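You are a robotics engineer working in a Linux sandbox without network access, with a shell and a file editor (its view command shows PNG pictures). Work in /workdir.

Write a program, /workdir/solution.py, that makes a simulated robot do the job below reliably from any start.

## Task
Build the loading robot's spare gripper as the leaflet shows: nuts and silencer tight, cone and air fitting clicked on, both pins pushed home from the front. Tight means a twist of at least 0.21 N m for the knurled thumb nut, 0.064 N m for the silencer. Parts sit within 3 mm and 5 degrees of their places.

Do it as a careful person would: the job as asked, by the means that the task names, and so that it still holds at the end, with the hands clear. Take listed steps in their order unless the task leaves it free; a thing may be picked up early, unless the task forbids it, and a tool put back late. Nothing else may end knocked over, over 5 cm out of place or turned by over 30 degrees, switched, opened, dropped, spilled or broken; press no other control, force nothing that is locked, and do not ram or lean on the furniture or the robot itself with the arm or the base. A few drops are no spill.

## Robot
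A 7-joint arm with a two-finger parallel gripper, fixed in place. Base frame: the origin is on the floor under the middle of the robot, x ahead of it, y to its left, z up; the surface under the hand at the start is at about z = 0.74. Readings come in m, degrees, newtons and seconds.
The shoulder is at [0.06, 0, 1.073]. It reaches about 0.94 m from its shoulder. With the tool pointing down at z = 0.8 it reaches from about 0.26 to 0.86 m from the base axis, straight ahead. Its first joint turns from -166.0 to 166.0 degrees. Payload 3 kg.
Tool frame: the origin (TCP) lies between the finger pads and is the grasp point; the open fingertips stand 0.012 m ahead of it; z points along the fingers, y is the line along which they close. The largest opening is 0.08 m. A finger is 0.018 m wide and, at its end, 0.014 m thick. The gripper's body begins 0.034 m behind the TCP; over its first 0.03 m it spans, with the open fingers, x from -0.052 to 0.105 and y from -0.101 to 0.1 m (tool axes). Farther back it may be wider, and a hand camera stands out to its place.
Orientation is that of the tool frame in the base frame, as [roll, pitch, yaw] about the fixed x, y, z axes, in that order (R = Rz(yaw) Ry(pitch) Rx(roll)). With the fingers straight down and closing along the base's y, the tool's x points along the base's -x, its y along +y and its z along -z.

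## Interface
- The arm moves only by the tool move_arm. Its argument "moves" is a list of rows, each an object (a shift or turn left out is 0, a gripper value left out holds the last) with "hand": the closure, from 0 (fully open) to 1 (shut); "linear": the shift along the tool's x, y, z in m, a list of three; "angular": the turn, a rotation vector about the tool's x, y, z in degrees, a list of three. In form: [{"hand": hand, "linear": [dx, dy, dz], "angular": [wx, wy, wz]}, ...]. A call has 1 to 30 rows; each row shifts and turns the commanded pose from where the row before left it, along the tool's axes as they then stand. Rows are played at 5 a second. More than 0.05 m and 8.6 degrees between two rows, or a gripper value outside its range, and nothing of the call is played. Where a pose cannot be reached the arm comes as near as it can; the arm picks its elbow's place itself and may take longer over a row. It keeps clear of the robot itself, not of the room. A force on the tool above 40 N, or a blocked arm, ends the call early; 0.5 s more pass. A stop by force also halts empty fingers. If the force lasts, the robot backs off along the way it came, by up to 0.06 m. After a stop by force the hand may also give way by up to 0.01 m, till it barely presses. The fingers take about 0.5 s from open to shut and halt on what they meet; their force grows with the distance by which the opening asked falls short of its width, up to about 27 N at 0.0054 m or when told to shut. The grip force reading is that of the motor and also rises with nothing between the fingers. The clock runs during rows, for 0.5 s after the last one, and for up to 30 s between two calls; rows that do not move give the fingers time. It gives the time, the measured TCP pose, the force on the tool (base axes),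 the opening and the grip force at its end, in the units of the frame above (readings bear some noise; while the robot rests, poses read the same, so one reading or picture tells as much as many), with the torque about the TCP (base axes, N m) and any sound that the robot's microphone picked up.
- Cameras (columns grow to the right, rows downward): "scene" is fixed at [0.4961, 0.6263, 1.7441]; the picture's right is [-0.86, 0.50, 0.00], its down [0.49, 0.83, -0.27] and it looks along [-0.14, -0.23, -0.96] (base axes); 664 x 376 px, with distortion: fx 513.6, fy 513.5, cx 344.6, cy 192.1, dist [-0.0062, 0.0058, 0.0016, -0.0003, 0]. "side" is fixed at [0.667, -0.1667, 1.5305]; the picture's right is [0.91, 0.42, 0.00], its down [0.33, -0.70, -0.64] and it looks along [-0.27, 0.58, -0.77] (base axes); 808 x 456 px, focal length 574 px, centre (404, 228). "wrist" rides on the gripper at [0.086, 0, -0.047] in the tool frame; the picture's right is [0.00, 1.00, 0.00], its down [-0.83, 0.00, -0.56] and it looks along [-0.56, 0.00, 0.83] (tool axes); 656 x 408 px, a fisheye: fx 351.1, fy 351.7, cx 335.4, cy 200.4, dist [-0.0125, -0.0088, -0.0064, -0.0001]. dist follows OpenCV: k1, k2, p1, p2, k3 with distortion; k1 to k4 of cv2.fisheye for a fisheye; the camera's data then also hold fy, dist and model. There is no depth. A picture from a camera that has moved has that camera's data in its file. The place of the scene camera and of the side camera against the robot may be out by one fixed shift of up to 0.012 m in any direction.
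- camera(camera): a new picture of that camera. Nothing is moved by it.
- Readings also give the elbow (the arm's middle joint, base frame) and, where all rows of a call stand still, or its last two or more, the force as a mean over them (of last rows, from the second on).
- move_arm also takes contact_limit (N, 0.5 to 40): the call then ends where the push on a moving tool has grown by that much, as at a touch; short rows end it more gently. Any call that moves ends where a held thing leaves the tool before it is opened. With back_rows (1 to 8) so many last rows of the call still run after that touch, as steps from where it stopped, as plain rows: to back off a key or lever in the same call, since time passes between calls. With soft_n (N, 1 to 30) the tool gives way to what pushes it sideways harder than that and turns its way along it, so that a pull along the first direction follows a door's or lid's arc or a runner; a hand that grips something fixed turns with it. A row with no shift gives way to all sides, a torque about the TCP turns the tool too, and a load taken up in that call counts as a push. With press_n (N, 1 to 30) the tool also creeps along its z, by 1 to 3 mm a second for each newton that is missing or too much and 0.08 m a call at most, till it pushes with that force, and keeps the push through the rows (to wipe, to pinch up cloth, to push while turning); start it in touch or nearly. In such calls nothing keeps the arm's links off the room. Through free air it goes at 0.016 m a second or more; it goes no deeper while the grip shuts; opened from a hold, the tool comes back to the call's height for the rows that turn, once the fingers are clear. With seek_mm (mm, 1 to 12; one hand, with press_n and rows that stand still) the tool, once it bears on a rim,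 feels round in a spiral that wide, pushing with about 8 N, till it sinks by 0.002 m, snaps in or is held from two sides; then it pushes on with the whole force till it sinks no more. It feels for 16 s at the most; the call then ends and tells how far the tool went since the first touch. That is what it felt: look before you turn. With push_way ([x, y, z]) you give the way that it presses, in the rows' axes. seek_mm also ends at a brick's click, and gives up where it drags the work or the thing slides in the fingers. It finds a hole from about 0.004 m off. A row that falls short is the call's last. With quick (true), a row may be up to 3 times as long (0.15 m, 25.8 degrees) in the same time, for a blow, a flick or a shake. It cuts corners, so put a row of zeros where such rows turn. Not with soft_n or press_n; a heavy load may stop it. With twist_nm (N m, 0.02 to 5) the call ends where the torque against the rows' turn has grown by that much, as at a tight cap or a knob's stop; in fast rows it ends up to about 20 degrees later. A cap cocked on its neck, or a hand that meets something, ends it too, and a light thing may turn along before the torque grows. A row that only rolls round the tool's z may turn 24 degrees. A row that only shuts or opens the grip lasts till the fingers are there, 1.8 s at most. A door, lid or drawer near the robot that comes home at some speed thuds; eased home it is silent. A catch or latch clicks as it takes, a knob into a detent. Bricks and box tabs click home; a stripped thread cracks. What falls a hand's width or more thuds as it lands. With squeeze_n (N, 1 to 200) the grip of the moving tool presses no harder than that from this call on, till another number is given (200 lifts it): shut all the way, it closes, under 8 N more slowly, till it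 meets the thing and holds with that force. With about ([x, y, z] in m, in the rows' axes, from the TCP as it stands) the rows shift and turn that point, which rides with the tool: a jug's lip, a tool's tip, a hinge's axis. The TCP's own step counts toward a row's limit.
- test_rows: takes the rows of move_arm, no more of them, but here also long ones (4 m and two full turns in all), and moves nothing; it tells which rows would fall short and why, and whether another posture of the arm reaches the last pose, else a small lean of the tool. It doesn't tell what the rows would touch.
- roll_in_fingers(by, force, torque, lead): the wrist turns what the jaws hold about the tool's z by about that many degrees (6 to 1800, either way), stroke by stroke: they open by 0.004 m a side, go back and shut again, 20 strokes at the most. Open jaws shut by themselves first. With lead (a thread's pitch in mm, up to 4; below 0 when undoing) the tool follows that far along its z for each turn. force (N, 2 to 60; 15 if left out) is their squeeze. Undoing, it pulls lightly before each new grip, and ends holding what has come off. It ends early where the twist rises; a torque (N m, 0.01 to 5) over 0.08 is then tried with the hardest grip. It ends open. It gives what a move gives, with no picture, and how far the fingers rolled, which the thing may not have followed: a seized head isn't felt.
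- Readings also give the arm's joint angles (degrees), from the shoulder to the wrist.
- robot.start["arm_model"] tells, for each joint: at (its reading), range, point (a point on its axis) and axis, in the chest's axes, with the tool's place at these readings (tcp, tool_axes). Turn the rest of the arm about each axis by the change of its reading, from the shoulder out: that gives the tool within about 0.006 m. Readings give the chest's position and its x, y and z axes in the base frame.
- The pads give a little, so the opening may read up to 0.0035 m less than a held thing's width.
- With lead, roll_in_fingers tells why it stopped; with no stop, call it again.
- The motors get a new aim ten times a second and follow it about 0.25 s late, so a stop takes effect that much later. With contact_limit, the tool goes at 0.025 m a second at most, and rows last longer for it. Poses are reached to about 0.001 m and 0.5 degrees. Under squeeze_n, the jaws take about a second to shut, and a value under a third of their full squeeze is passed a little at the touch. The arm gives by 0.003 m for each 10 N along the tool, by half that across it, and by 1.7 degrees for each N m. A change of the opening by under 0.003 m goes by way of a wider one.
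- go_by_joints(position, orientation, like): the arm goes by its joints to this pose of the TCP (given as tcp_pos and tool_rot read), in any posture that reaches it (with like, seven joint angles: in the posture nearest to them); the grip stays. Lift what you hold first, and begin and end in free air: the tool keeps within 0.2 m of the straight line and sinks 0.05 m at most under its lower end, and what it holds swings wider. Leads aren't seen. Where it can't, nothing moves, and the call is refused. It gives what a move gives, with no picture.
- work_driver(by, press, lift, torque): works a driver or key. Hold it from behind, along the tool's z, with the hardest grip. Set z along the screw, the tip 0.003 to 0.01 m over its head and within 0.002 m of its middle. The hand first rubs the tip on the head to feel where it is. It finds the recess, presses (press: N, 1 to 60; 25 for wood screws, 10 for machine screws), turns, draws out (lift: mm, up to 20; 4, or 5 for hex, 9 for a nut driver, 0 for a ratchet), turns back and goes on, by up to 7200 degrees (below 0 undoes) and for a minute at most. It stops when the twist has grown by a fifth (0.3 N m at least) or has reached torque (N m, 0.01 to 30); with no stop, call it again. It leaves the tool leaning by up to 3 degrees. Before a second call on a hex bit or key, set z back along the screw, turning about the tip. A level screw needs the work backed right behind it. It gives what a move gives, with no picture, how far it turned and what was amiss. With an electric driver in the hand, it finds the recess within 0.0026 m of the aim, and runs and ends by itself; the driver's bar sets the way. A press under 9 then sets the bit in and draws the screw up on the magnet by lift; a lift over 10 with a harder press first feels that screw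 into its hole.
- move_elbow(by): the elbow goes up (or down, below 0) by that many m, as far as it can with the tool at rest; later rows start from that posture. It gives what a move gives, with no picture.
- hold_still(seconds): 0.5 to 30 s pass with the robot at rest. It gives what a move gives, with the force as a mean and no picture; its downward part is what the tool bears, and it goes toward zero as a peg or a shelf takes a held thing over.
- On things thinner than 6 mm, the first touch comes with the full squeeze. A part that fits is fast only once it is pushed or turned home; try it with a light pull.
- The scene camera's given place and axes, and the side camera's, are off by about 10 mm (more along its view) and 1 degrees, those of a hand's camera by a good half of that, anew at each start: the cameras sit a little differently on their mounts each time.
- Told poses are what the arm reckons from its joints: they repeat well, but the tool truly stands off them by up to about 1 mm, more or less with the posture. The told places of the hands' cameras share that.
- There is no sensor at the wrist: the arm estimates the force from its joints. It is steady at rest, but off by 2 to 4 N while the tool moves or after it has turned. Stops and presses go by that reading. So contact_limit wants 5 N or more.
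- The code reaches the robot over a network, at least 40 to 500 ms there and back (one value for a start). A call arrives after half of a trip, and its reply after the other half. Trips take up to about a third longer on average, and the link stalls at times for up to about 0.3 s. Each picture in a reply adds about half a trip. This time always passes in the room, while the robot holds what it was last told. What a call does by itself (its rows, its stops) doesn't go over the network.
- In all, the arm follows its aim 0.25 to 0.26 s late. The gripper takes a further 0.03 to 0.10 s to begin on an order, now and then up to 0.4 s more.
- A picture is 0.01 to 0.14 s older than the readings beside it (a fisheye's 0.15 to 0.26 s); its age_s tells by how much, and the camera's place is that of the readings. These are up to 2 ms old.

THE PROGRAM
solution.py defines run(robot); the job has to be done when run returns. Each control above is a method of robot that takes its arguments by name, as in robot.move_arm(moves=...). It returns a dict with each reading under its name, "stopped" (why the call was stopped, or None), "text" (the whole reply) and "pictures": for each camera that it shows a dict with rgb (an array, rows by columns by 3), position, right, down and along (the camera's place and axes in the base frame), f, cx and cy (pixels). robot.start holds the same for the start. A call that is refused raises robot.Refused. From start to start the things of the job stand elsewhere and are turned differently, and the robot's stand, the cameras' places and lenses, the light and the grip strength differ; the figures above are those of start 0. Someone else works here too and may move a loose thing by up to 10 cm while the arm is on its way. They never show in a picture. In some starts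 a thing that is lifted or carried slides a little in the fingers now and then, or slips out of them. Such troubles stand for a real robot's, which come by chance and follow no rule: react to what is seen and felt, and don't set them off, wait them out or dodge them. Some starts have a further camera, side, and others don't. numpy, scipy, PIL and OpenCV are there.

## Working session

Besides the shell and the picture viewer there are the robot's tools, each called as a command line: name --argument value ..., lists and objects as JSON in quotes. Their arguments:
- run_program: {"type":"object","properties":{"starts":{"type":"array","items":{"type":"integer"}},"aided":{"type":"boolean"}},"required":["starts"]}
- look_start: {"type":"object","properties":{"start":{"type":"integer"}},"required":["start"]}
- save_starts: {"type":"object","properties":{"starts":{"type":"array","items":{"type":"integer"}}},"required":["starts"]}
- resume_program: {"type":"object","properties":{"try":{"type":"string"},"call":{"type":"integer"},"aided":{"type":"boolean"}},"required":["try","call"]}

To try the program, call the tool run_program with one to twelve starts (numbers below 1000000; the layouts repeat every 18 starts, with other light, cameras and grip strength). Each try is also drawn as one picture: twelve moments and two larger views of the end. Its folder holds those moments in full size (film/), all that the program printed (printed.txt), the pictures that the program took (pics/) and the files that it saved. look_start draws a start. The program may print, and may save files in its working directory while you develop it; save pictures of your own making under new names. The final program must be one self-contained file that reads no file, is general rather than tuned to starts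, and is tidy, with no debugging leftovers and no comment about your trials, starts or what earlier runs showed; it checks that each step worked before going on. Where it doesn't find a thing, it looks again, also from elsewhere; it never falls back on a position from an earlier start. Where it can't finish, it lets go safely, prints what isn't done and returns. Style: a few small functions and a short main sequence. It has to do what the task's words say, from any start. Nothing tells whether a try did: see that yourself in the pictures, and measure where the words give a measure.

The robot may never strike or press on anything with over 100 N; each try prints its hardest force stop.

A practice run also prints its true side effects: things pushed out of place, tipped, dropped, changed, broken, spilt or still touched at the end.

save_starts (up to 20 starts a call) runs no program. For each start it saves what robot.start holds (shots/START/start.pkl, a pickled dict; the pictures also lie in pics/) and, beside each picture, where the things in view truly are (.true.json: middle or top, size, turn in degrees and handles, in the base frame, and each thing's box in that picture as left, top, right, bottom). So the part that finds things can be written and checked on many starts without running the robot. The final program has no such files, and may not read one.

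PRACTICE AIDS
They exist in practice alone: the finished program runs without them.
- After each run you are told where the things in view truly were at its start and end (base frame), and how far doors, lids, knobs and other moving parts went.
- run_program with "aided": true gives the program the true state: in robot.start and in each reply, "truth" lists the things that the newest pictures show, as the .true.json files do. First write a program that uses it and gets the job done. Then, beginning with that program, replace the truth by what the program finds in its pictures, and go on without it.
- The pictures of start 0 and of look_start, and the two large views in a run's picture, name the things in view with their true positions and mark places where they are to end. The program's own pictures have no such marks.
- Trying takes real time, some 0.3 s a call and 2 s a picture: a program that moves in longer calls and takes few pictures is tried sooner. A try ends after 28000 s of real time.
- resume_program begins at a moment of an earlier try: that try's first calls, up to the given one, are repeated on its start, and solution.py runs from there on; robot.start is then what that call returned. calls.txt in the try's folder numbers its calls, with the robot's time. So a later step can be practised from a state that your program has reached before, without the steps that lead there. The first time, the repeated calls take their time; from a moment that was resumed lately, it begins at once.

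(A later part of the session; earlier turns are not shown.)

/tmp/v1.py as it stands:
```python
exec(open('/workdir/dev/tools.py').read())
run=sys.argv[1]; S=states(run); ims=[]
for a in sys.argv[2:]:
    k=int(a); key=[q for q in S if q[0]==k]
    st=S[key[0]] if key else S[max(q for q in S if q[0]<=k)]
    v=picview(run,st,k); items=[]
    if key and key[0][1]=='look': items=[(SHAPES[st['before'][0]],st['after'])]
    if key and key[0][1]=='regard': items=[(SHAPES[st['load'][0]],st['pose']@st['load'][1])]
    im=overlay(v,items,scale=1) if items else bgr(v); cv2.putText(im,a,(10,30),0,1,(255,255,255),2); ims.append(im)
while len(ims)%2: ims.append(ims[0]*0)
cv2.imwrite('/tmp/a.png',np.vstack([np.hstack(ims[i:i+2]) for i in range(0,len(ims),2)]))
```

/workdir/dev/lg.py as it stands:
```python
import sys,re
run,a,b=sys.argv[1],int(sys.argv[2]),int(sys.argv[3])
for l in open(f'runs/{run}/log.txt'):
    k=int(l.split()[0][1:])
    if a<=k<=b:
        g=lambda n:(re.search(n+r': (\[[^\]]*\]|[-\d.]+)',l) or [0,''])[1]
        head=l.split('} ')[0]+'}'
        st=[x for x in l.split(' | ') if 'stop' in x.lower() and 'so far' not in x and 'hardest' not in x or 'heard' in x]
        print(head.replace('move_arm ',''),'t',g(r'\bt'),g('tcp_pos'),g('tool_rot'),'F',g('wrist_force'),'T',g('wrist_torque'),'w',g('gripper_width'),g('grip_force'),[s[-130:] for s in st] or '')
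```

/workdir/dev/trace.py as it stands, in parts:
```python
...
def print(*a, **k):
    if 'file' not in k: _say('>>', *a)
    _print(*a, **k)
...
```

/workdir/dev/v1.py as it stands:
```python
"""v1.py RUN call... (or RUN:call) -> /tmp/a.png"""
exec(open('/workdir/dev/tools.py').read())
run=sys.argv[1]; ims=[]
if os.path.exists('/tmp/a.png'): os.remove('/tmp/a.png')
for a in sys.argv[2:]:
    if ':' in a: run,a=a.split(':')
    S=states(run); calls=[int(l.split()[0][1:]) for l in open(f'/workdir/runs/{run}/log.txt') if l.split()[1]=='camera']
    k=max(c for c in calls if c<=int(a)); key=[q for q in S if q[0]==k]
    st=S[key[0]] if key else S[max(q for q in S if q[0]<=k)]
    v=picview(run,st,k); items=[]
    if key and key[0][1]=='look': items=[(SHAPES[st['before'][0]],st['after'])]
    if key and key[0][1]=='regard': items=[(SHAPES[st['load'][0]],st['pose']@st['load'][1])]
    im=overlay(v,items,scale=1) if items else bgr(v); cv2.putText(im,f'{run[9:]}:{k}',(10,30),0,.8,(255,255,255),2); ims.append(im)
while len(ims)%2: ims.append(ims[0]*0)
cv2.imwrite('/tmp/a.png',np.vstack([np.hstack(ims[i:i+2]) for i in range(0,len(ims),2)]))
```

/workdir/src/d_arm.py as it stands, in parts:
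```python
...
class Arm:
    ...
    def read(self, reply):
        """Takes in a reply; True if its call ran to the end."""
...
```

```bash
cd /workdir && cat > /tmp/f2.py <<'E'
import sys,re
for a in sys.argv[2:]:
    s,k=a.split('#'); n=14
    if ':' in k: k,n=k.split(':'); n=int(n)
    L=open(f'runs/{sys.argv[1]}_start{s}/trace.txt').read().split('\n')
    i=[j for j,l in enumerate(L) if re.match(rf'#{k} \d+s [A-Z]+ cpu',l)][0]; print('==',s); prev=None; c=0
    for l in L[i:]:
        if l is not L[i] and re.match(r'#\d+ \d+s [A-Z]+ cpu',l): break
        body=l.split(' ',2)[2] if l else ''
        if 'straighten' in l or body==prev or 'grasp w' in l and 0: continue
        prev=body; print(re.sub(r' +',' ',l)[:200]); c+=1
        if c>=n: break
E
python3 /tmp/f2.py 016 199#1168:16 200#308 202#56 203#786 206#34:0 206#1360 207#523 207#773 209#672
```

```text
== 199
#1168 2128s PAD cpu 332
#1170 2135s look True [0.96, 0.96] moved [-0.5 0.5 -0. -0. 0. 0.2] err [ 0.2 -0.2 -0.7] tilt 0
#1171 2135s plan pad[267, 175, -15] 0.87 c2.6 lean 0/0 roll 9/32 w40.8 at [ 0. -0. 27.]
#1176 2144s grasp w 40.3 off [-0.3 -0.5 0.3 0.3 0. 0.1] F [-0.2 -1. 0. ] g 45.1
#1178 2148s ! ['heard: thud']
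#1179 2149s DROP row 7 of 19 [119. 87. 144.]
#1180 2150s >> Trying again: the pad slipped out of the fingers.
#1182 2154s inspect None [(-0.1, 0.07), (28.1, 0.16), (31.9, 0.15)] err [ -76.8 -129.5 165.7] tilt 16
#1188 2162s stock 3 [] missing {'pad': 1} [('pad', [46, 129, -12], 16), ('pad', [81, 110, -14], 90)]
#1212 2203s stock 12 [] missing {'pad': 1} [('pad', [46, 129, -12], 16), ('pad', [81, 110, -14], 90)]
#1226 2230s strays 44 s ['pad[46, 128, -14]z1.0 0.88', 'pad[46, 129, -14]z-1.0 0.88', 'pad[46, 129, -14]z-1.0 0.88']
#1226 2230s stock 18 ['pad[81, 109, -17]z-0.0 0.79 err [ 0. -0.7 -2. ] tilt 90'] missing {} []
#1228 2266s look False [0.06, 0.53] moved [-7.5 -6.4 0. -0. 0. 13.8] err [ 0.9 -2.9 -2.6] tilt 16
#1228 2266s FORGET pad[47, 127, -15] 0.92 err [ 0.9 -2.9 -2.6] tilt 16
#1234 2274s stock 3 [] missing {'pad': 1} [('pad', [46, 129, -12], 16), ('pad', [81, 110, -14], 90)]
#1258 2316s stock 12 [] missing {'pad': 1} [('pad', [46, 129, -12], 16), ('pad', [81, 110, -14], 90)]
== 200
#308 618s SPRING cpu 57
#310 623s look True [0.89, 0.89] moved [-0. 0.4 -0. -0. -0. -1.1] err [ 0.1 0.3 -0.8] tilt 0
#311 623s plan spring[-244, -193, -17] 0.93 c3.4 lean 0/0 roll -28/-16 w20.4 at [ 0. 0. 30.]
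#318 636s grasp w 20.5 off [-0. -0.1 0.1 0.2 -0.3 -0.1] F [-1.2 0.3 0.2] g 39.7
#321 642s DROP row 9 of 16 [-61. -48. 153.]
#322 643s >> Trying again: the spring slipped out of the fingers.
#324 646s inspect None [(0.0, 0.08), (100.4, 0.11), (59.8, 0.09)] err [ 68.4 178. 54.3] tilt 90
#330 657s stock 3 [] missing {'spring': 1} [('spring', [-68, -178, -8], 90)]
#348 691s stock 12 [] missing {'spring': 1} [('spring', [-68, -178, -8], 90)]
#360 714s strays 13 s ['spring[-69, -178, -8]z0.1 0.76', 'spring[-69, -178, -8]z0.1 0.75', 'spring[-69, -178, -8]z-0.1 0.75']
#360 714s stock 18 ['spring[-69, -178, -8]z0.1 0.76 err [-0.4 -0.3 -0.4] tilt 90'] missing {} []
#362 734s look True [0.88, 0.88] moved [-1.8 -1.6 1.4 -1.1 -0.6 0.5] err [ 0.4 -1.4 1.9] tilt 90
#362 734s plan spring[-68, -179, -6]z0.1 0.76 None
#362 734s >> Trying again: the fingers cannot get at the spring.
== 202
#56 120s SILENCER cpu 45
#58 125s look True [0.79, 0.78] moved [ 0.7 -0.2 -0. 0. -0. -1. ] 
#59 125s plan silencer[350, 76, -6] 0.67 c3.9 lean 0/0 roll -57/70 w17 at [ 0. -0. 27.]
#66 135s grasp w 16.6 off [ 0.3 0.1 0.1 -0.3 -0.3 -0.1] F [-0.7 0.1 0.5] g 30.3
#68 140s ! ['heard: thud']
#69 141s DROP row 12 of 30 [215. 17. 108.]
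#70 142s >> Trying again: the silencer slipped out of the fingers.
#72 145s inspect None [(-0.1, 0.09), (3.9, 0.04), (7.9, 0.04)] 
#78 154s stock 3 ['silencer[231, 36, -23]z-0.1 0.68 '] missing {} []
#80 157s look True [0.63, 0.58] moved [-0.7 0.4 -0.7 0.8 2.3 0.4] 
#80 157s plan silencer[232, 35, -23]z-0.1 0.68 None
#80 157s >> Trying again: the fingers cannot get at the silencer.
#82 190s inspect None [(-0.1, 0.09), (3.9, 0.06), (6.9, 0.04)] 
#86 197s look True [0.63, 0.62] moved [-0.2 0. 0.4 0.6 1.8 0.3] 
== 203
#786 1320s JAW cpu 95
#788 1324s look True [0.69, 0.69] moved [-0.4 -2.7 -0.4 -1.9 0.3 -0.2] err [-0.6 0.4 0.2] tilt 92
#788 1324s plan jaw[-110, 197, -26]z-0.0 0.74 None
#788 1324s >> Trying again: the fingers cannot get at the jaw.
#790 1358s inspect None [(-0.7, 0.16), (7.5, 0.2), (14.7, 0.19)] err [62.7 -0.4 -0.1] tilt 0
#792 1362s look True [0.83, 0.72] moved [-0.2 2.2 0.8 1.5 -0. 0.1] err [ 0.3 -0.6 0.4] tilt 92
#792 1362s plan jaw[-109, 196, -26]z-0.0 0.74 None
#792 1362s >> Trying again: the fingers cannot get at the jaw.
#794 1396s inspect None [(-0.2, 0.11), (19.9, 0.17), (7.7, 0.14)] err [62.7 -0.4 -0.1] tilt 0
#796 1401s look True [0.72, 0.7] moved [-0. -1.7 -0.5 -1.1 0.1 -0.1] err [-0.4 0.1 0.4] tilt 92
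#796 1401s plan jaw[-109, 196, -26]z-0.0 0.74 None
#796 1401s >> Trying again: the fingers cannot get at the jaw.
#798 1434s inspect None [(0.4, 0.07), (15.3, 0.17), (20.0, 0.15)] err [62.7 -0.4 -0.1] tilt 0
#800 1438s look True [0.69, 0.71] moved [-0. 2.1 -0.1 3.2 -0.1 0.3] err [-0.7 0.3 0.5] tilt 92
== 206
#34 50s FITTING cpu 46
== 206
#1360 2767s PAD cpu 1127
#1362 2771s look True [0.87, 0.86] moved [ 0.1 0.1 -0.1 -0. -0.1 -0. ] err [-1.2 0.6 0.6] tilt 90
#1362 2771s plan pad[54, 199, -23]z-0.0 0.90 None
#1362 2771s >> Trying again: the fingers cannot get at the pad.
#1364 2805s inspect None [(0.8, 0.13), (28.6, 0.22), (31.3, 0.2)] err [61.4 -0.6 0.2] tilt 0
#1366 2810s look True [0.84, 0.85] moved [0. 0. 0.2 0.2 0. 0. ] err [-1. 0.5 0.6] tilt 90
#1366 2810s plan pad[54, 199, -23]z-0.0 0.90 None
#1366 2810s >> Trying again: the fingers cannot get at the pad.
#1368 2843s inspect None [(-0.9, 0.09), (24.0, 0.12), (27.7, 0.11)] err [61.4 -0.6 0.2] tilt 0
#1370 2848s look True [0.87, 0.86] moved [ 0. 0.1 -0.2 0. -0.1 -0. ] err [-1.3 0.5 0.6] tilt 90
#1370 2848s plan pad[54, 199, -23]z-0.0 0.90 None
#1370 2848s >> Trying again: the fingers cannot get at the pad.
#1372 2881s inspect None [(0.0, 0.08), (11.4, 0.14), (27.8, 0.13)] err [61.4 -0.6 0.2] tilt 0
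#1376 2889s look True [0.88, 0.88] moved [ 0. -0.1 0.5 -0.1 0. 0. ] err [-0.8 0.3 0.6] tilt 90
== 207
#523 864s NUT cpu 112
#525 868s look True [0.92, 0.91] moved [-0.5 0.2 0. 0. -0. 0.1] err [-0.4 0.1 -0.3] tilt 0
#526 868s plan nut[-152, -72, -22] 0.91 c35.1 lean 30/30 roll -65/29 w28.6 at [ 0. 0. 24.]
#532 878s grasp w 27.5 off [ 0. -0.4 -0.5 0.1 -0.1 0.1] F [-1.9 -1.9 -1. ] g 32.8
#535 886s DROP row 10 of 14 [ 81. 0. 149.]
#536 887s >> Trying again: the nut slipped out of the fingers.
#540 894s inspect None [(-0.1, 0.07), (7.1, 0.13), (4.1, 0.1)] err [159.7 0.4 -0. ] tilt 0
#546 902s stock 3 [] missing {'nut': 1} [('nut', [193, -186, -16], 90), ('nut', [-80, 0, 92], 0)]
#566 935s stock 12 ['nut[194, -186, -18]z-0.0 0.81 err [ 0.9 0. -1.6] tilt 90'] missing {} []
#568 944s look True [0.87, 0.87] moved [ 1. -0.1 0.1 0.1 -1. 0. ] err [ 0.4 0.8 -1.6] tilt 90
#568 944s plan nut[194, -185, -18]z0.0 0.81 None
#568 944s >> Trying again: the fingers cannot get at the nut.
#572 978s inspect None [(-0.8, 0.09), (3.9, 0.15), (8.5, 0.12)] err [159.7 0.4 -0. ] tilt 0
#574 981s look True [0.86, 0.86] moved [-0.1 0. 0.1 0. -0.6 0. ] err [ 0.4 0.6 -1.6] tilt 90
== 207
#773 1564s JAW cpu 435
#779 1573s stock 3 [] missing {} []
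#781 1576s look True [0.71, 0.71] moved [-0.1 0.6 -0. -0. -0. 0.1] err [-0.1 1.5 -0.5] tilt 0
#782 1576s plan jaw[284, 190, 10] 0.79 c2.4 lean 0/0 roll 26/-50 w8 at [ 0. 0. 73.]
#787 1584s grasp w 7.8 off [ 0. -0.4 -0.3 -0.2 0.2 -0.2] F [-0.3 0.6 1.3] g 33.3
#790 1590s ! ['heard: thud']
#790 1590s DROP row 14 of 16 [ 31. 0. 240.]
#791 1591s >> Trying again: the jaw slipped out of the fingers.
#793 1593s inspect None [(-0.3, 0.09), (14.7, 0.13), (20.2, 0.12)] err [61.2 0.4 -0.4] tilt 0
#799 1601s stock 3 ['jaw[133, -90, -27]z-0.0 0.68 err [ 0.3 -0.1 -0.4] tilt 92'] missing {} []
#801 1608s look True [0.87, 0.87] moved [ 0.4 -0.6 -1.2 -0.2 -0.5 -0.1] err [-0.1 1.2 -0.3] tilt 92
#801 1608s plan jaw[133, -89, -27]z-0.0 0.68 None
#801 1608s >> Trying again: the fingers cannot get at the jaw.
#803 1641s inspect None [(-0.9, 0.11), (7.7, 0.14), (11.7, 0.12)] err [61.2 0.4 -0.4] tilt 0
== 209
#672 1032s CONE cpu 73
#674 1037s look True [0.84, 0.83] moved [-0.8 -1.6 -0. 0. -0. -0.5] err [ 1.3 -1.4 -0.4] tilt 0
#675 1037s plan cone[-366, 83, -18] 0.82 c1.9 lean 0/0 roll -28/-38 w24 at [ 0. 0. 15.]
#681 1046s grasp w 23.8 off [ 0.3 -0. -0.2 -0.1 0.3 -0.1] F [0.6 0. 0. ] g 36.1
#683 1051s ! ['heard: thud']
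#684 1052s DROP row 13 of 18 [-26. 5. 167.]
#685 1053s >> Trying again: the cone slipped out of the fingers.
#687 1055s inspect None [(-0.8, 0.13), (16.7, 0.14), (7.3, 0.12)] err [ 127.3 -217.8 146.9] tilt 90
#693 1063s stock 3 [] missing {'cone': 1} [('cone', [-127, 218, -19], 90)]
#713 1094s stock 12 ['cone[-128, 218, -20]z0.0 0.86 err [-0.7 0.1 -1.3] tilt 90'] missing {} []
#717 1104s look True [0.84, 0.83] moved [ 0.1 -0.1 0.4 -0.1 -0.2 -0. ] err [-0.3 -0.1 -1.3] tilt 90
#717 1104s plan cone[-128, 218, -20]z0.0 0.86 None
#717 1104s >> Trying again: the fingers cannot get at the cone.
#719 1137s inspect None [(-1.3, 0.16), (16.4, 0.16), (7.7, 0.13)] err [ 127.3 -217.8 146.9] tilt 90
```

```bash
cd /workdir && python3 dev/v1.py 016_start199 1228 016_start200:362 016_start202:80 016_start203:788 016_start206:194 016_start206:1362 016_start207:568 016_start207:801 016_start209:717 && python3 -c "
import cv2; im=cv2.imread('/tmp/a.png'); cv2.imwrite('/tmp/a.png',cv2.resize(im,None,fx=.85,fy=.85,interpolation=cv2.INTER_AREA))"
```

```text
(no output)
```

View /tmp/a.png

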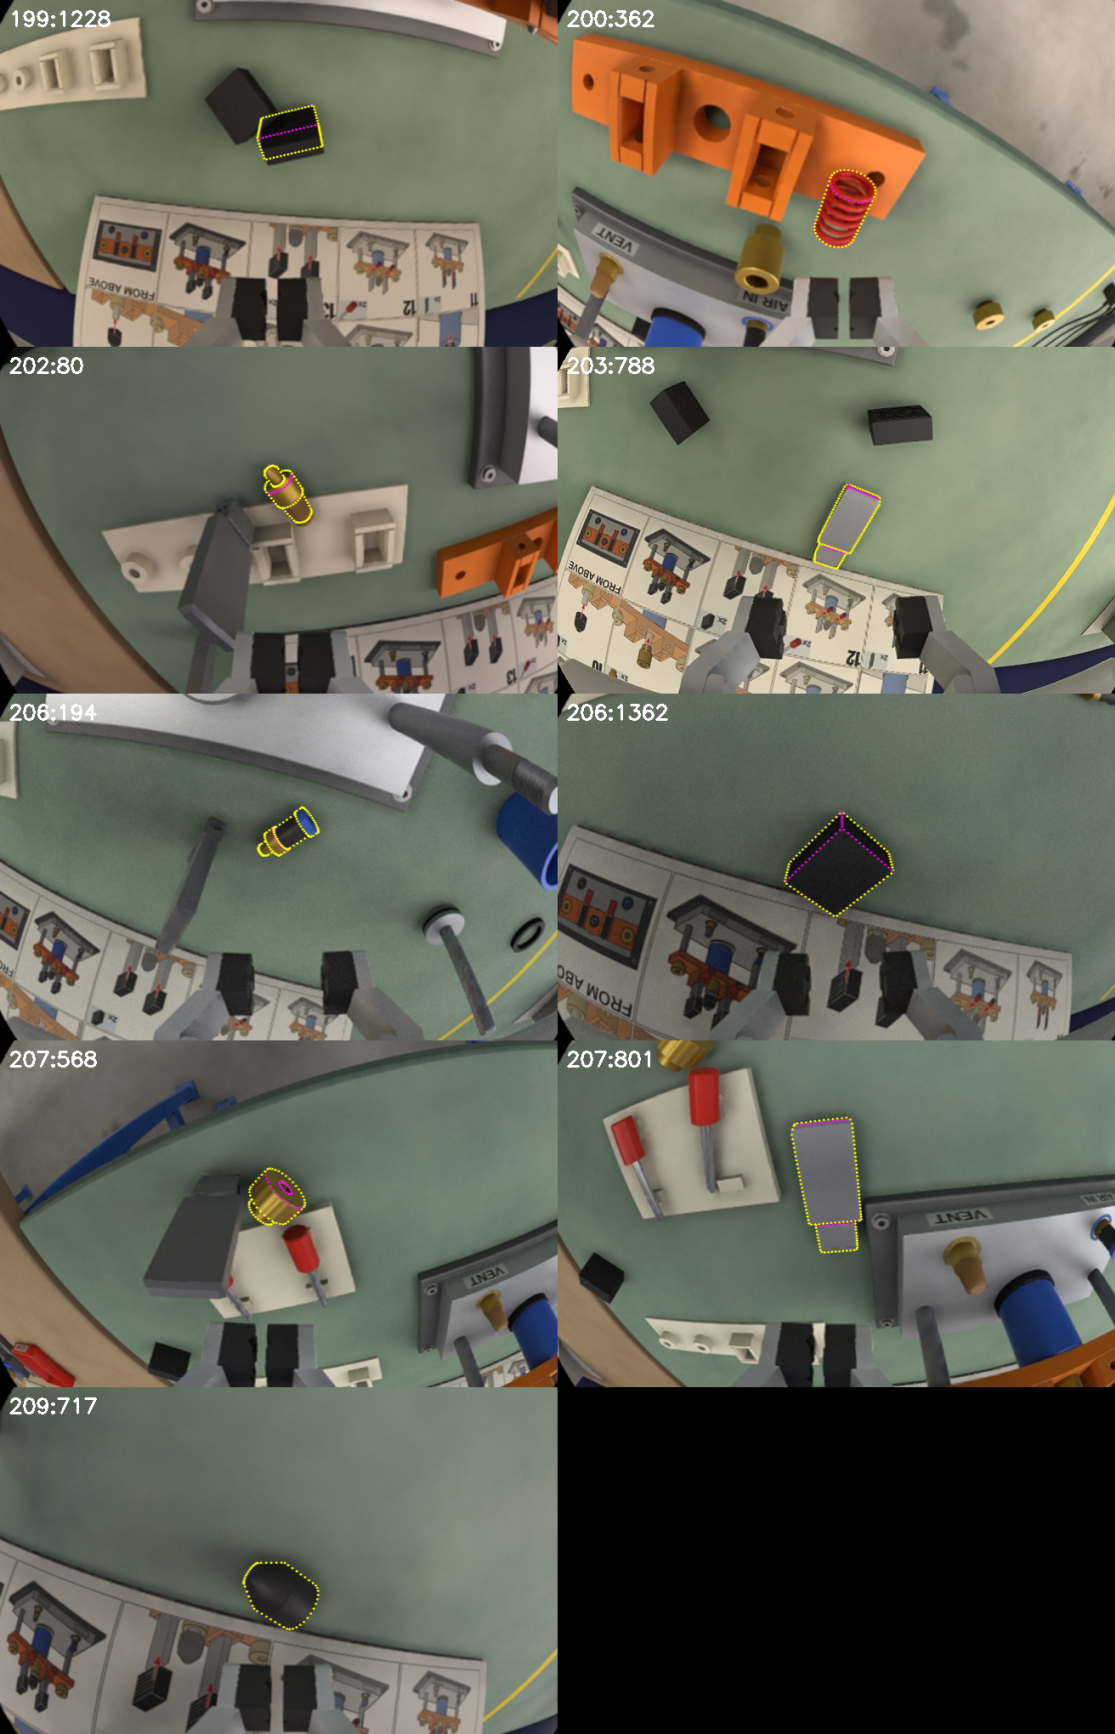

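```bash
cd /workdir && python3 /tmp/f2.py 016 200#820:22 202#866:24 204#322:14 205#570:20 199#1004:12 205#1199:12
```

```text
== 200
#820 1870s CONE cpu 615
#822 1876s look True [0.95, 0.94] moved [-0.2 -0.2 -0. 0. -0. 0.1] err [ 0.5 -0.4 -0.2] tilt 0
#823 1876s plan cone[-318, 88, -18] 0.87 c9.2 lean 15/15 roll -39/-23 w24 at [ 0. 0. 17.]
#829 1890s grasp w 24.0 off [ 0. 0. -0.1 -0.2 -0.3 -0.2] F [-2. 1.1 1. ] g 39.8
#832 1896s DROP row 6 of 16 [-148. 41. 122.]
#833 1897s >> Trying again: the cone slipped out of the fingers.
#835 1900s inspect None [(-0.6, 0.15), (8.1, 0.12), (4.5, 0.12)] err [138.5 -47.5 147.1] tilt 90
#841 1909s stock 3 ['cone[-139, 48, -20]z0.0 0.74 err [-0. 0.5 -1. ] tilt 90'] missing {} []
#843 1914s look True [0.8, 0.82] moved [ 0.7 -0.3 0.1 -0.8 -1.8 0. ] err [-0.1 0.2 -1. ] tilt 90
#844 1914s plan cone[-139, 48, -20]z-0.0 0.74 c19.7 lean 45/45 roll 11/-107 w24 at [ 2.7 5. 14. ]
#850 1927s grasp w 24.0 off [ 0.4 -0.5 -0.2 0.2 0.1 0.2] F [ 1.3 -0.5 -1.1] g 39.8
#853 1934s regard True 249 [-3.9 -0.2 -3.7 0.1 64.1 -0.2] 0.43 0.68 err [-1.3 -1.9 0.4] tilt 1
#853 1934s >> Trying again: the cone has swung too far in the fingers.
#853 1934s set down at [ -9.3 -178.2 -20.2]
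#855 1941s ! ["out of reach, approached as far as the arm can: row 12 (row 12: the arm would meet the robot's body; short by 0.02 m and 0.0 degrees)"]
#855 1941s >> Trying again: the arm did not get to where it was sent.
#855 1941s set down at [ -9.3 -178.2 -20.2]
#856 1942s ! ["out of reach, approached as far as the arm can: row 1 (row 1: the arm would meet the robot's body; short by 0.009 m and 0.0 degrees)"]
#857 1944s ! ["out of reach, approached as far as the arm can: row 3 (row 3: the arm would meet the robot's body; short by 0.021 m and 0.0 degrees)"]
#857 1944s >> Trying again: the arm did not get to where it was sent.
#857 1944s set down at [ -9.3 -178.2 -20.2]
#858 1945s ! ["out of reach, approached as far as the arm can: row 1 (row 1: the arm would meet the robot's body; short by 0.01 m and 0.0 degrees)"]
== 202
#866 1811s PAD cpu 748
#868 1816s look True [0.9, 0.9] moved [-0.5 -0.4 0. 0. -0. 0.3] err [-1. 1.2 -0.1] tilt 0
#869 1816s plan pad[308, -94, -15] 0.86 c2.4 lean 0/0 roll 22/-55 w16.8 at [ 0. 0. 27.]
#874 1824s grasp w 16.6 off [-0.3 -0.1 -0.4 -0.2 -0.2 0.1] F [-0.3 0.3 1.6] g 30.0
#877 1828s DROP row 4 of 16 [192. -54. 93.]
#878 1829s >> Trying again: the pad slipped out of the fingers.
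#880 1832s inspect None [(-0.1, 0.1), (20.0, 0.14), (31.4, 0.13)] err [60.8 -1.1 0.2] tilt 0
#886 1840s stock 3 ['pad[219, -51, -24]z0.0 0.91 err [-0.7 0.7 0.4] tilt 90'] missing {} []
#888 1845s look True [0.93, 0.93] moved [ 0. -0.5 -0. -0. 0.2 -0.1] err [-0.2 0.7 0.4] tilt 90
#889 1845s plan pad[220, -51, -24]z0.0 0.91 c47.5 lean 30/60 roll -21/-144 w40.8 at [ 9.7 -0. 27. ]
#893 1853s >> Trying again: the fingers met something over the pad.
#897 1860s inspect None [(-0.5, 0.05), (3.3, 0.15), (11.3, 0.13)] err [60.8 -1.1 0.2] tilt 0
#903 1869s stock 3 ['pad[220, -51, -24]z-0.0 0.87 err [-0.4 -0.2 0.4] tilt 90'] missing {} []
#905 1873s look True [0.91, 0.92] moved [ 0.1 0.3 0.2 0.1 0.2 -0. ] err [-0.7 -0.5 0.5] tilt 90
#906 1873s plan pad[219, -52, -24]z0.0 0.87 c48.1 lean 30/60 roll -21/-144 w40.8 at [10.7 -0. 27. ]
#912 1884s grasp w 40.0 off [-0.2 -0.1 -0.2 0.4 -0.1 -0.1] F [0.1 1.8 3.3] g 30.1
#915 1891s regard True 21 [-4.8 0. 2.7 -0.3 -4.1 0.1] 0.57 0.89 err [ 0.4 -0.5 0.3] tilt 177
#920 1914s ! ['the tool went since the first touch: [0.0, 0.0022, -0.0005]']
#923 1933s ! ['the tool went since the first touch: [-0.0006, -0.0019, -0.0001]']
#926 1953s ! ['the tool went since the first touch: [-0.0018, -0.0011, 0.0002]']
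#927 1954s push False [37.9, 30.5, 29.9, 30.1] at [ 1.1 -3.5 30. ] F [ 1.3 -1.7 3.2] J [23, 21, -34, 119, 74, 85, 40]
#929 1955s regard True 21 [ 0.5 -0. -0.3 0.1 -0.3 -0. ] 0.88 0.88 err [-0. -0.2 0.7] tilt 178
#934 1978s ! ['the tool went since the first touch: [-0.0018, -0.001, 0.0002]']
#937 1997s ! ['the tool went since the first touch: [-0.0015, -0.0007, 0.0001]']
== 204
#322 587s HEAD cpu 83
#324 591s look True [0.85, 0.85] moved [ 0.6 0.1 0.2 -0. -0. 0. ] err [-1.5 0.7 0.2] tilt 0
#325 591s plan head[-109, -155, -14] 0.92 c2.9 lean 0/0 roll 3/30 w44 at [27. -0. 33.]
#330 601s grasp w 44.1 off [ 0.7 -0.2 -0.2 0. -0. -0. ] F [-0.3 -0.2 1.1] g 25.3
#333 606s DROP row 6 of 12 [-54. -37. 187.]
#334 607s >> Trying again: the head slipped out of the fingers.
#336 611s inspect None [(-0.4, 0.09), (40.6, 0.12), (47.5, 0.11)] err [ 60. 149.6 95.4] tilt 90
#342 620s stock 3 ['head[-60, -148, -10]z0.0 0.85 err [-0.4 1.1 0.1] tilt 90'] missing {} []
#344 626s look True [0.88, 0.88] moved [ 0.8 -0.3 0.2 -0.2 -0.1 -0.3] err [-1.2 0.9 0.3] tilt 90
#344 626s plan head[-61, -149, -10]z-0.0 0.85 None
#345 626s plan head[-61, -149, -10]z-0.0 0.85 c45.0 lean 33/60 roll -65/-30 w25.1 at [31. -5.7 33. ]
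#349 649s >> Trying again: the fingers met something over the head.
#351 653s inspect None [(-0.1, 0.06), (59.9, 0.12), (56.2, 0.12)] err [ 59.3 148.9 95.4] tilt 90
#359 666s stock 3 ['head[-60, -149, -10]z-0.0 0.86 err [-0.8 0.2 0.1] tilt 90'] missing {} []
== 205
#570 1066s NUT cpu 65
#572 1069s look True [0.91, 0.88] moved [-0.5 -0.8 -0.1 -3. 1.4 2.4] err [ 0.1 0.3 -0.5] tilt 48
#572 1069s plan nut[-131, -46, -19]z0.6 0.76 None
#573 1069s plan nut[-131, -46, -19]z0.6 0.76 c29.1 lean 36/36 roll -22/-13 w28.6 at [-7.7 4.1 20.3]
#577 1083s >> Trying again: the fingers met something over the nut.
#579 1087s inspect None [(0.6, 0.08), (8.0, 0.11), (3.2, 0.08)] err [159.9 -1. -0.2] tilt 0
#585 1098s stock 3 ['nut[-132, -46, -19]z0.6 0.87 err [-0. 0.1 -0.5] tilt 48'] missing {} []
#587 1102s look True [0.9, 0.6] moved [ 0.4 0.3 0.3 1.4 -1. -1.2] err [ 0.3 -0. -0.5] tilt 48
#587 1102s plan nut[-131, -46, -19]z0.6 0.87 None
#588 1102s plan nut[-131, -46, -19]z0.6 0.87 c28.4 lean 36/36 roll -21/-11 w28.6 at [-7.7 4.1 20.3]
#592 1115s >> Trying again: the fingers met something over the nut.
#594 1119s inspect None [(-0.2, 0.06), (7.9, 0.15), (3.7, 0.08)] err [159.9 -1. -0.2] tilt 0
#600 1129s stock 3 ['nut[-131, -46, -19]z0.6 0.84 err [ 0.4 0.3 -0.5] tilt 48'] missing {} []
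#602 1133s look True [0.9, 0.57] moved [-0.6 -0.9 -0.2 -3.4 1.6 2.6] err [-0.1 0.3 -0.5] tilt 48
#602 1133s plan nut[-132, -46, -19]z0.6 0.84 None
#603 1133s plan nut[-132, -46, -19]z0.6 0.84 c28.1 lean 36/36 roll -21/-12 w28.6 at [-7.7 4.1 20.3]
#607 1147s >> Trying again: the fingers met something over the nut.
#609 1152s inspect None [(0.8, 0.07), (3.2, 0.07), (8.1, 0.06)] err [159.9 -1. -0.2] tilt 0
#615 1162s stock 3 ['nut[-131, -46, -19]z0.6 0.87 err [ 0.2 0.3 -0.5] tilt 48'] missing {} []
#617 1166s look True [0.89, 0.58] moved [-0.1 -0.7 0.2 -3.2 1.5 2.5] err [ 0.3 0.1 -0.5] tilt 48
== 199
#1004 1835s PIN cpu 312
#1006 1845s look True [0.89, 0.89] moved [ 0.5 -0.1 0.2 0.5 -1.2 0.5] err [-0.2 -0.4 0.1] tilt 5
#1007 1845s plan pin[189, -125, -15]z0.0 0.85 c14.3 lean 4/44 roll -29/-53 w15 at [-3.5 -6.4 71.2]
#1014 1860s grasp w 14.3 off [-0.1 -0.4 0.2 0. 0.1 0.4] F [-0.2 0.9 1. ] g 44.9
#1016 1865s ! ['heard: thud']
#1017 1866s DROP row 11 of 12 [ 36. -102. 194.]
#1018 1868s >> Trying again: the pin slipped out of the fingers.
#1020 1870s inspect None [(-1.0, 0.04), (16.0, 0.12), (11.7, 0.1)] err [62.9 0. -0.2] tilt 135
#1028 1882s stock 3 [] missing {'pin': 1} [('pin', [2, -300, -763], 97), ('pin', [-32, -12, 93], 135)]
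#1048 1918s stock 12 [] missing {'pin': 1} [('pin', [2, -300, -763], 97), ('pin', [-32, -12, 93], 135)]
#1062 1941s strays 2 s []
#1062 1941s stock 18 [] missing {'pin': 1} [('pin', [2, -300, -763], 97), ('pin', [-32, -12, 93], 135)]
== 205
#1199 2576s PIN cpu 395
#1201 2589s look False [0.04, 0.1] moved [ 4.1 1.2 7.2 1.8 -3.5 0. ] err [ 217.4 -120.4 -109.5] tilt 45
#1201 2589s FORGET pin[188, -131, -17]z0.1 0.86 err [ 217.4 -120.4 -109.5] tilt 45
#1207 2600s stock 3 [] missing {'pin': 1} [('pin', [-30, -11, 93], 45), ('pin', [-26, -324, -763], 151)]
#1225 2635s stock 12 [] missing {'pin': 1} [('pin', [-30, -11, 93], 45), ('pin', [-26, -324, -763], 151)]
#1237 2656s strays 2 s []
#1237 2656s stock 18 [] missing {'pin': 1} [('pin', [-30, -11, 93], 45), ('pin', [-26, -324, -763], 151)]
#1259 2701s stock 9 [] missing {'pin': 1} [('pin', [-30, -11, 93], 45), ('pin', [-26, -324, -763], 151)]
#1273 2726s strays 2 s []
#1273 2726s stock 15 [] missing {'pin': 1} [('pin', [-30, -11, 93], 45), ('pin', [-26, -324, -763], 151)]
#1291 2762s stock 9 [] missing {'pin': 1} [('pin', [-30, -11, 93], 45), ('pin', [-26, -324, -763], 151)]
#1303 2785s strays 2 s []
```

```bash
cd /workdir && python3 /tmp/f2.py 016 199#858:16 206#1192:16 205#173:12 207#30:10 207#757:10 211#56:16 200#563:12 208#944:8
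```

```text
== 199
#858 1489s JAW cpu 168
#860 1493s look False [0.46, 0.35] moved [ 0.8 -0.1 -0.2 0. 0.4 -0.8] err [-15.9 -8.9 8.4] tilt 63
#860 1493s FORGET jaw[80, 121, 3]z-0.4 0.50 err [-15.9 -8.9 8.4] tilt 63
#866 1501s stock 3 [] missing {'jaw': 1} [('jaw', [96, 130, -5], 63), ('jaw', [-31, 1, 124], 0)]
#888 1543s stock 12 [] missing {'jaw': 1} [('jaw', [96, 130, -5], 63), ('jaw', [-31, 1, 124], 0)]
#902 1578s strays 52 s ['jaw[96, 130, -7]z0.5 0.72', 'jaw[96, 130, -7]z0.5 0.72', 'jaw[96, 130, -7]z0.5 0.72']
#902 1578s stock 18 ['jaw[97, 131, -7]z0.5 0.65 err [ 1. 0.6 -1.1] tilt 63'] missing {} []
#904 1611s look True [0.58, 0.67] moved [ 2.2 -0.8 1.8 -1.8 -0.5 -1.1] err [0.5 0.3 1.4] tilt 63
#905 1611s plan jaw[97, 131, -4]z0.5 0.65 c25.5 lean 13/60 roll 82/39 w32 at [ 4.2 -0. 75.6]
#911 1624s grasp w 31.5 off [-0.1 -0.3 0.8 -0.1 0.4 -0. ] F [-0.5 1.3 -0.6] g 45.2
#914 1629s regard True 249 [-4.9 0. -5.8 0.5 88.7 0.1] 0.19 0.75 err [38.3 -1.2 42.1] tilt 5
#914 1629s >> Trying again: the jaw has swung too far in the fingers.
#914 1629s set down at [ 12.1 -170.1 -25. ]
#916 1636s ! ['stopped in row 16: the force on the tool passed its limit at 42 N (the readings are from after the stop); the commanded pose is now the measured one']
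#916 1636s >> Trying again: the arm did not get to where it was sent.
#916 1636s set down at [ 12.1 -169.7 -25.1]
== 206
#1192 2415s JAW cpu 1075
#1194 2420s look True [0.86, 0.86] moved [-0.2 0.1 -0. 0. 0.2 -0. ] err [0.1 1.6 0.6] tilt 85
#1195 2420s plan jaw[153, -193, -22]z0.1 0.66 c16.0 lean 25/60 roll -60/35 w32 at [-6.4 -0. 60.5]
#1201 2430s grasp w 31.9 off [ 0.3 0. 0.8 -0.1 0. 0.4] F [-1.1 0.1 2.2] g 26.9
#1204 2437s regard False 249 [ 1. -0.1 0.9 0.2 -0.3 -0.3] 0.39 0.5 err [-0.7 -0.3 0.2] tilt 1
#1204 2437s >> Trying again: the jaw has swung too far in the fingers.
#1204 2437s set down at [ -30.4 -169.6 -30.8]
#1207 2442s regard True 249 [ 0.4 -0. -0. 0. 0.3 0. ] 0.53 0.53 err [-0.7 0.2 0.1] tilt 1
#1213 2457s inspect None [(0.3, 0.14), (8.0, 0.16), (12.5, 0.15)] err [61.4 0.4 0.2] tilt 0
#1221 2469s stock 3 ['jaw[-32, -168, 10] 0.75 err [-0.8 0.1 0.2] tilt 0'] missing {} []
#1223 2477s look True [0.86, 0.86] moved [ 0.6 -0.1 0. 0. 0. -0.8] err [-1.4 0.2 0.2] tilt 0
#1224 2477s plan jaw[-33, -168, 10] 0.75 c1.1 lean 0/0 roll 21/34 w32 at [-0. -0. 73.]
#1229 2485s grasp w 31.9 off [-0.5 0. 0.1 -0.2 -0.1 0.1] F [ 0.5 0.8 -4. ] g 27.4
#1232 2490s regard True 21 [ 0. -0. -0.5 0.1 0.6 -0. ] 0.76 0.76 err [-1.2 0.7 0.1] tilt 0
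#1236 2506s ! ['the tool went since the first touch: [-0.0008, -0.0033, -0.0001]', 'stopped in row 7: it sank and bears again, or is held from two sides; the commanded pose is now the measured one']
#1238 2509s push True [30.0, 19.0, 1.9, 0.6] at [-3.1 -0.6 0.6] F [-0.3 -1.2 1.9] J [26, 6, -15, 135, 4, 38, -82]
== 205
#173 334s COLLAR cpu 42
#175 339s look True [0.95, 0.94] moved [ 0.2 0.4 -0. -0. 0. -1.4] err [ 0.2 -0.3 -0.8] tilt 0
#176 339s plan collar[-398, -25, -28] 0.89 c3.9 lean 0/0 roll -34/-12 w50.6 at [ 0. -0. 15.]
#182 351s grasp w 49.6 off [-0. 0.1 -0.5 0.1 -0.1 0.1] F [-1.5 -0.7 -0.3] g 33.5
#184 355s ! ['stopped in row 11: the held thing left the tool; the commanded pose is now the measured one']
#185 357s >> Trying again: the collar slipped out of the fingers.
#189 364s inspect None [(0.8, 0.07), (11.3, 0.07), (2.0, 0.06)] err [341.5 21.4 31.5] tilt 0
#197 378s stock 3 ['collar[-341, -22, -28] 0.95 err [ 0.7 -1. -0.8] tilt 0'] missing {} []
#199 383s look True [0.92, 0.93] moved [ 0.3 0.2 -0. -0. -0. -7. ] err [ 0.8 -0.6 -0.8] tilt 0
#200 383s plan collar[-341, -22, -28] 0.95 c3.0 lean 0/0 roll 13/-23 w50.6 at [ 0. -0. 15.]
#207 396s grasp w 49.6 off [ 0.1 0.3 0.4 0.1 -0.1 -0.4] F [ 1.5 -1.8 2.8] g 33.7
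#210 402s regard True 21 [-0.2 0.1 -0. -0.1 -0.7 0. ] 0.68 0.68 err [ 0.2 -0.4 -0.8] tilt 0
== 207
#30 41s FITTING cpu 47
#32 78s look True [0.81, 0.81] moved [ 0.2 0.1 0.5 0.3 -0.3 -0. ] err [ 0.5 0.8 -0.5] tilt 90
#32 78s plan fitting[291, 116, -24]z0.0 0.81 None
#33 78s plan fitting[291, 116, -24]z0.0 0.81 c18.7 lean 11/12 roll -26/-37 w15.8 at [ 5.8 7.1 16.1]
#39 110s grasp w 14.7 off [-0.1 0.2 0.3 -0.4 0.1 -0.3] F [-0.5 0.3 1.6] g 32.9
#39 110s set down at [ 366.1 -155.4 -23. ]
#41 114s ! ['stopped in row 10: the held thing left the tool; the commanded pose is now the measured one']
#42 115s >> Trying again: the fitting slipped out of the fingers.
#44 120s inspect None [(1.9, 0.07), (8.2, 0.06), (3.0, 0.06)] err [-380.5 43.9 32.4] tilt 91
#50 129s stock 3 ['fitting[321, -98, -24]z0.0 0.81 err [ 0.7 0. -0.5] tilt 91'] missing {} []
== 207
#757 1537s JAW cpu 434
#759 1541s look True [0.73, 0.73] moved [ 1.3 -0.8 0. -0. 0. 0.7] err [-0. 1.2 -0.5] tilt 0
#760 1541s plan jaw[222, -198, 10] 0.76 c1.0 lean 0/0 roll -40/34 w32 at [ 0. -0. 73.]
#765 1549s grasp w 32.2 off [ 0.1 0.1 0.2 -0. -0.1 -0.3] F [ 0.3 -2.2 1.2] g 32.6
#768 1554s regard True 21 [ 0.2 0.2 18.8 -0.6 0.5 0. ] 0.39 0.78 err [0.2 0.7 0.1] tilt 1
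#770 1560s ! ['stopped in row 13: the held thing left the tool; the commanded pose is now the measured one']
#771 1561s >> Trying again: the jaw slipped out of the fingers.
#773 1564s inspect 1.7 [(1.7, 0.69), (2.0, 0.69), (7.5, 0.51)] err [-0.8 0.4 -0.4] tilt 0
== 211
#56 116s SILENCER cpu 39
#60 125s look True [0.55, 0.63] moved [ 3.7 -0.9 -1.2 -1.3 -5. -0.8] 
#60 125s plan silencer[337, 142, -23]z-0.1 0.71 None
#61 125s plan silencer[337, 142, -23]z-0.1 0.71 c5.6 lean 1/2 roll -63/-141 w17 at [-1.7 -5.6 17.1]
#67 143s grasp w 16.2 off [-0.4 -0. -0.4 0.2 0.2 -0.1] F [-0.1 -0.6 0.8] g 40.4
#67 143s set down at [345.2 -82.6 -19.5]
#69 146s ! ['stopped in row 7: the held thing left the tool; the commanded pose is now the measured one']
#70 147s >> Trying again: the silencer slipped out of the fingers.
#72 151s inspect None [(0.2, 0.03), (4.1, 0.04), (6.8, 0.02)] 
#78 158s stock 3 ['silencer[417, 122, -23]z-0.1 0.78 '] missing {} []
#80 162s look True [0.65, 0.65] moved [ 0.5 -0.1 -0.3 0.2 -0. -0. ] 
#80 162s plan silencer[417, 122, -23]z-0.1 0.78 None
#81 162s plan silencer[417, 122, -23]z-0.1 0.78 c4.0 lean 3/3 roll -38/-121 w17 at [-1.8 -5.8 17.2]
#88 182s grasp w 16.2 off [-0.1 0.2 0.3 -0.1 0.2 -0.4] F [-1. -0.9 1.2] g 41.2
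#88 182s set down at [357. -87.9 -19.8]
#91 187s regard True 27 [ 0.7 -0.1 -1.5 0. -6.9 0.2] 0.78 0.78 
== 200
#563 1381s NUT cpu 585
#565 1386s look True [0.9, 0.92] moved [ -0.2 0.2 -0. 0. -0. -10.7] err [-0. 0.2 0.3] tilt 0
#566 1386s plan nut[-369, -104, -22] 0.90 c0.9 lean 0/0 roll -32/14 w28.6 at [ 0. 0. 20.]
#577 1405s >> Trying again: the fingers did not close on the nut.
#579 1410s inspect None [(-0.3, 0.08), (8.4, 0.12), (4.0, 0.09)] err [159.8 -0.1 0.6] tilt 0
#585 1422s stock 3 ['nut[-336, -41, -22] 0.96 err [-0.3 0.3 0.3] tilt 0'] missing {} []
#587 1428s look True [0.9, 0.9] moved [ -0.1 0.2 0. -0. -0. -32.3] err [-0.5 0.3 0.3] tilt 0
#588 1428s plan nut[-336, -41, -22] 0.96 c0.9 lean 0/0 roll -19/14 w28.6 at [ 0. -0. 20.]
#594 1439s grasp w 27.8 off [-0.2 -0. 0.1 0.1 -0.1 0.3] F [ 0.4 -0.7 3.2] g 40.3
#597 1446s regard True 21 [-0. -0. -0.2 -0. -1.2 -0. ] 0.78 0.78 err [-0.6 0. -0.5] tilt 0
#599 1451s push True [16.7, 8.3] at [-0.2 0.2 8.3] F [ 1.3 -1.7 0.5] J [26, 22, 24, 123, -15, 37, -124]
#603 1459s thread caught 100 left 6.6
== 208
#944 1794s PIN cpu 263
#962 1824s stock 9 [] missing {'pin': 1} [('pin', [-31, -12, 92], 33), ('pin', [6, -405, -718], 45)]
#976 1848s strays 2 s []
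#976 1848s stock 15 [] missing {'pin': 1} [('pin', [-31, -12, 92], 33), ('pin', [6, -405, -718], 45)]
#998 1889s stock 9 [] missing {'pin': 1} [('pin', [-31, -12, 92], 33), ('pin', [6, -405, -718], 45)]
#1012 1912s strays 2 s []
#1012 1912s stock 15 [] missing {'pin': 1} [('pin', [-31, -12, 92], 33), ('pin', [6, -405, -718], 45)]
#1034 1953s stock 9 [] missing {'pin': 1} [('pin', [-31, -12, 92], 33), ('pin', [6, -405, -718], 45)]
```

```bash
cd /workdir && python3 dev/lg.py 016_start204 345 350 | cut -c1-250;  python3 dev/lg.py 016_start205 573 577 | cut -c1-250; python3 dev/lg.py 016_start202 889 893 | cut -c1-250; python3 dev/v1.py 016_start204 344 016_start205:572 016_start202:888 016_start202:915 016_start199:914 016_start200:853
```

```text
#345 test_rows n=7 {} t    F  T  w   
#346 n=10 {} t 644.8 [0.1967, 0.4399, 0.8246] [-163.4, 29.1, -122.9] F [0.3, -1.3, -1.1] T [0.12, 0.17, 0.07] w 0.004 0.1 
#347 n=1 {'squeeze_n': 200} t 646.0 [0.1968, 0.4398, 0.8246] [-163.4, 29.1, -122.9] F [-1.3, -2.2, -0.4] T [0.16, 0.1, 0.06] w 0.034 0.0 
#348 n=2 {} t 647.1 [0.1968, 0.4399, 0.8246] [-162.9, 29.0, -122.7] F [-0.3, -1.6, -1.6] T [0.12, 0.13, 0.11] w 0.034 0.0 
#349 n=13 {'contact_limit': 8} t 649.3 [0.1962, 0.4396, 0.8028] [-162.9, 29.0, -123.2] F [-1.5, -0.5, -0.3] T [0.02, -0.1, -0.07] w 0.034 0.0 ["he force on the tool changed by as much as was asked; the commanded pose now lies on the row's line, as fa
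#350 n=12 {} t 652.6 [0.3724, 0.4766, 0.9327] [-179.9, 20.2, -109.7] F [-0.9, 1.2, -0.1] T [-0.24, -0.41, -0.03] w 0.034 0.0 
#573 test_rows n=5 {} t    F  T  w   
#574 n=9 {} t 1075.9 [0.1813, 0.5478, 0.9003] [180.0, -36.1, -79.7] F [1.3, 1.9, 2.7] T [0.03, 0.06, -0.01] w 0.0346 0.0 
#575 n=1 {'squeeze_n': 200} t 1077.5 [0.1814, 0.5478, 0.9003] [180.0, -36.1, -79.7] F [0.8, 1.4, 2.1] T [0.04, -0.01, 0.04] w 0.0378 0.1 
#576 n=2 {} t 1078.8 [0.1812, 0.5486, 0.9001] [-180.0, -35.6, -79.2] F [1.1, 1.6, 2.7] T [-0.04, 0.17, 0.08] w 0.0378 0.1 
#577 n=28 {'contact_limit': 8} t 1083.3 [0.1814, 0.5478, 0.8181] [-179.8, -35.6, -79.2] F [-2.6, -0.5, 1.7] T [0.19, -0.17, 0.05] w 0.0378 0.1 ["he force on the tool changed by as much as was asked; the commanded pose now lies on the row's line, as f
#889 test_rows n=8 {} t    F  T  w   
#890 n=9 {} t 1848.7 [0.5537, -0.0897, 0.7836] [-179.9, 29.7, -166.0] F [-0.5, 0.8, 0.7] T [-0.21, 0.28, -0.2] w 0.004 0.0 
#891 n=1 {'squeeze_n': 200} t 1849.7 [0.5537, -0.0897, 0.7834] [-179.9, 29.7, -166.0] F [-0.3, 0.9, 0.8] T [-0.12, 0.23, -0.21] w 0.0497 0.1 
#892 n=2 {} t 1850.8 [0.5538, -0.0897, 0.7834] [-179.9, 29.7, -166.1] F [-0.2, 0.9, 0.1] T [-0.06, 0.22, -0.22] w 0.0497 0.1 
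#893 n=7 {'contact_limit': 8} t 1852.8 [0.5535, -0.0896, 0.7633] [179.9, 30.0, -166.5] F [0.1, 0.5, -1.1] T [-0.08, -0.05, -0.04] w 0.0497 0.1 ["he force on the tool changed by as much as was asked; the commanded pose now lies on the row's line, as f
```

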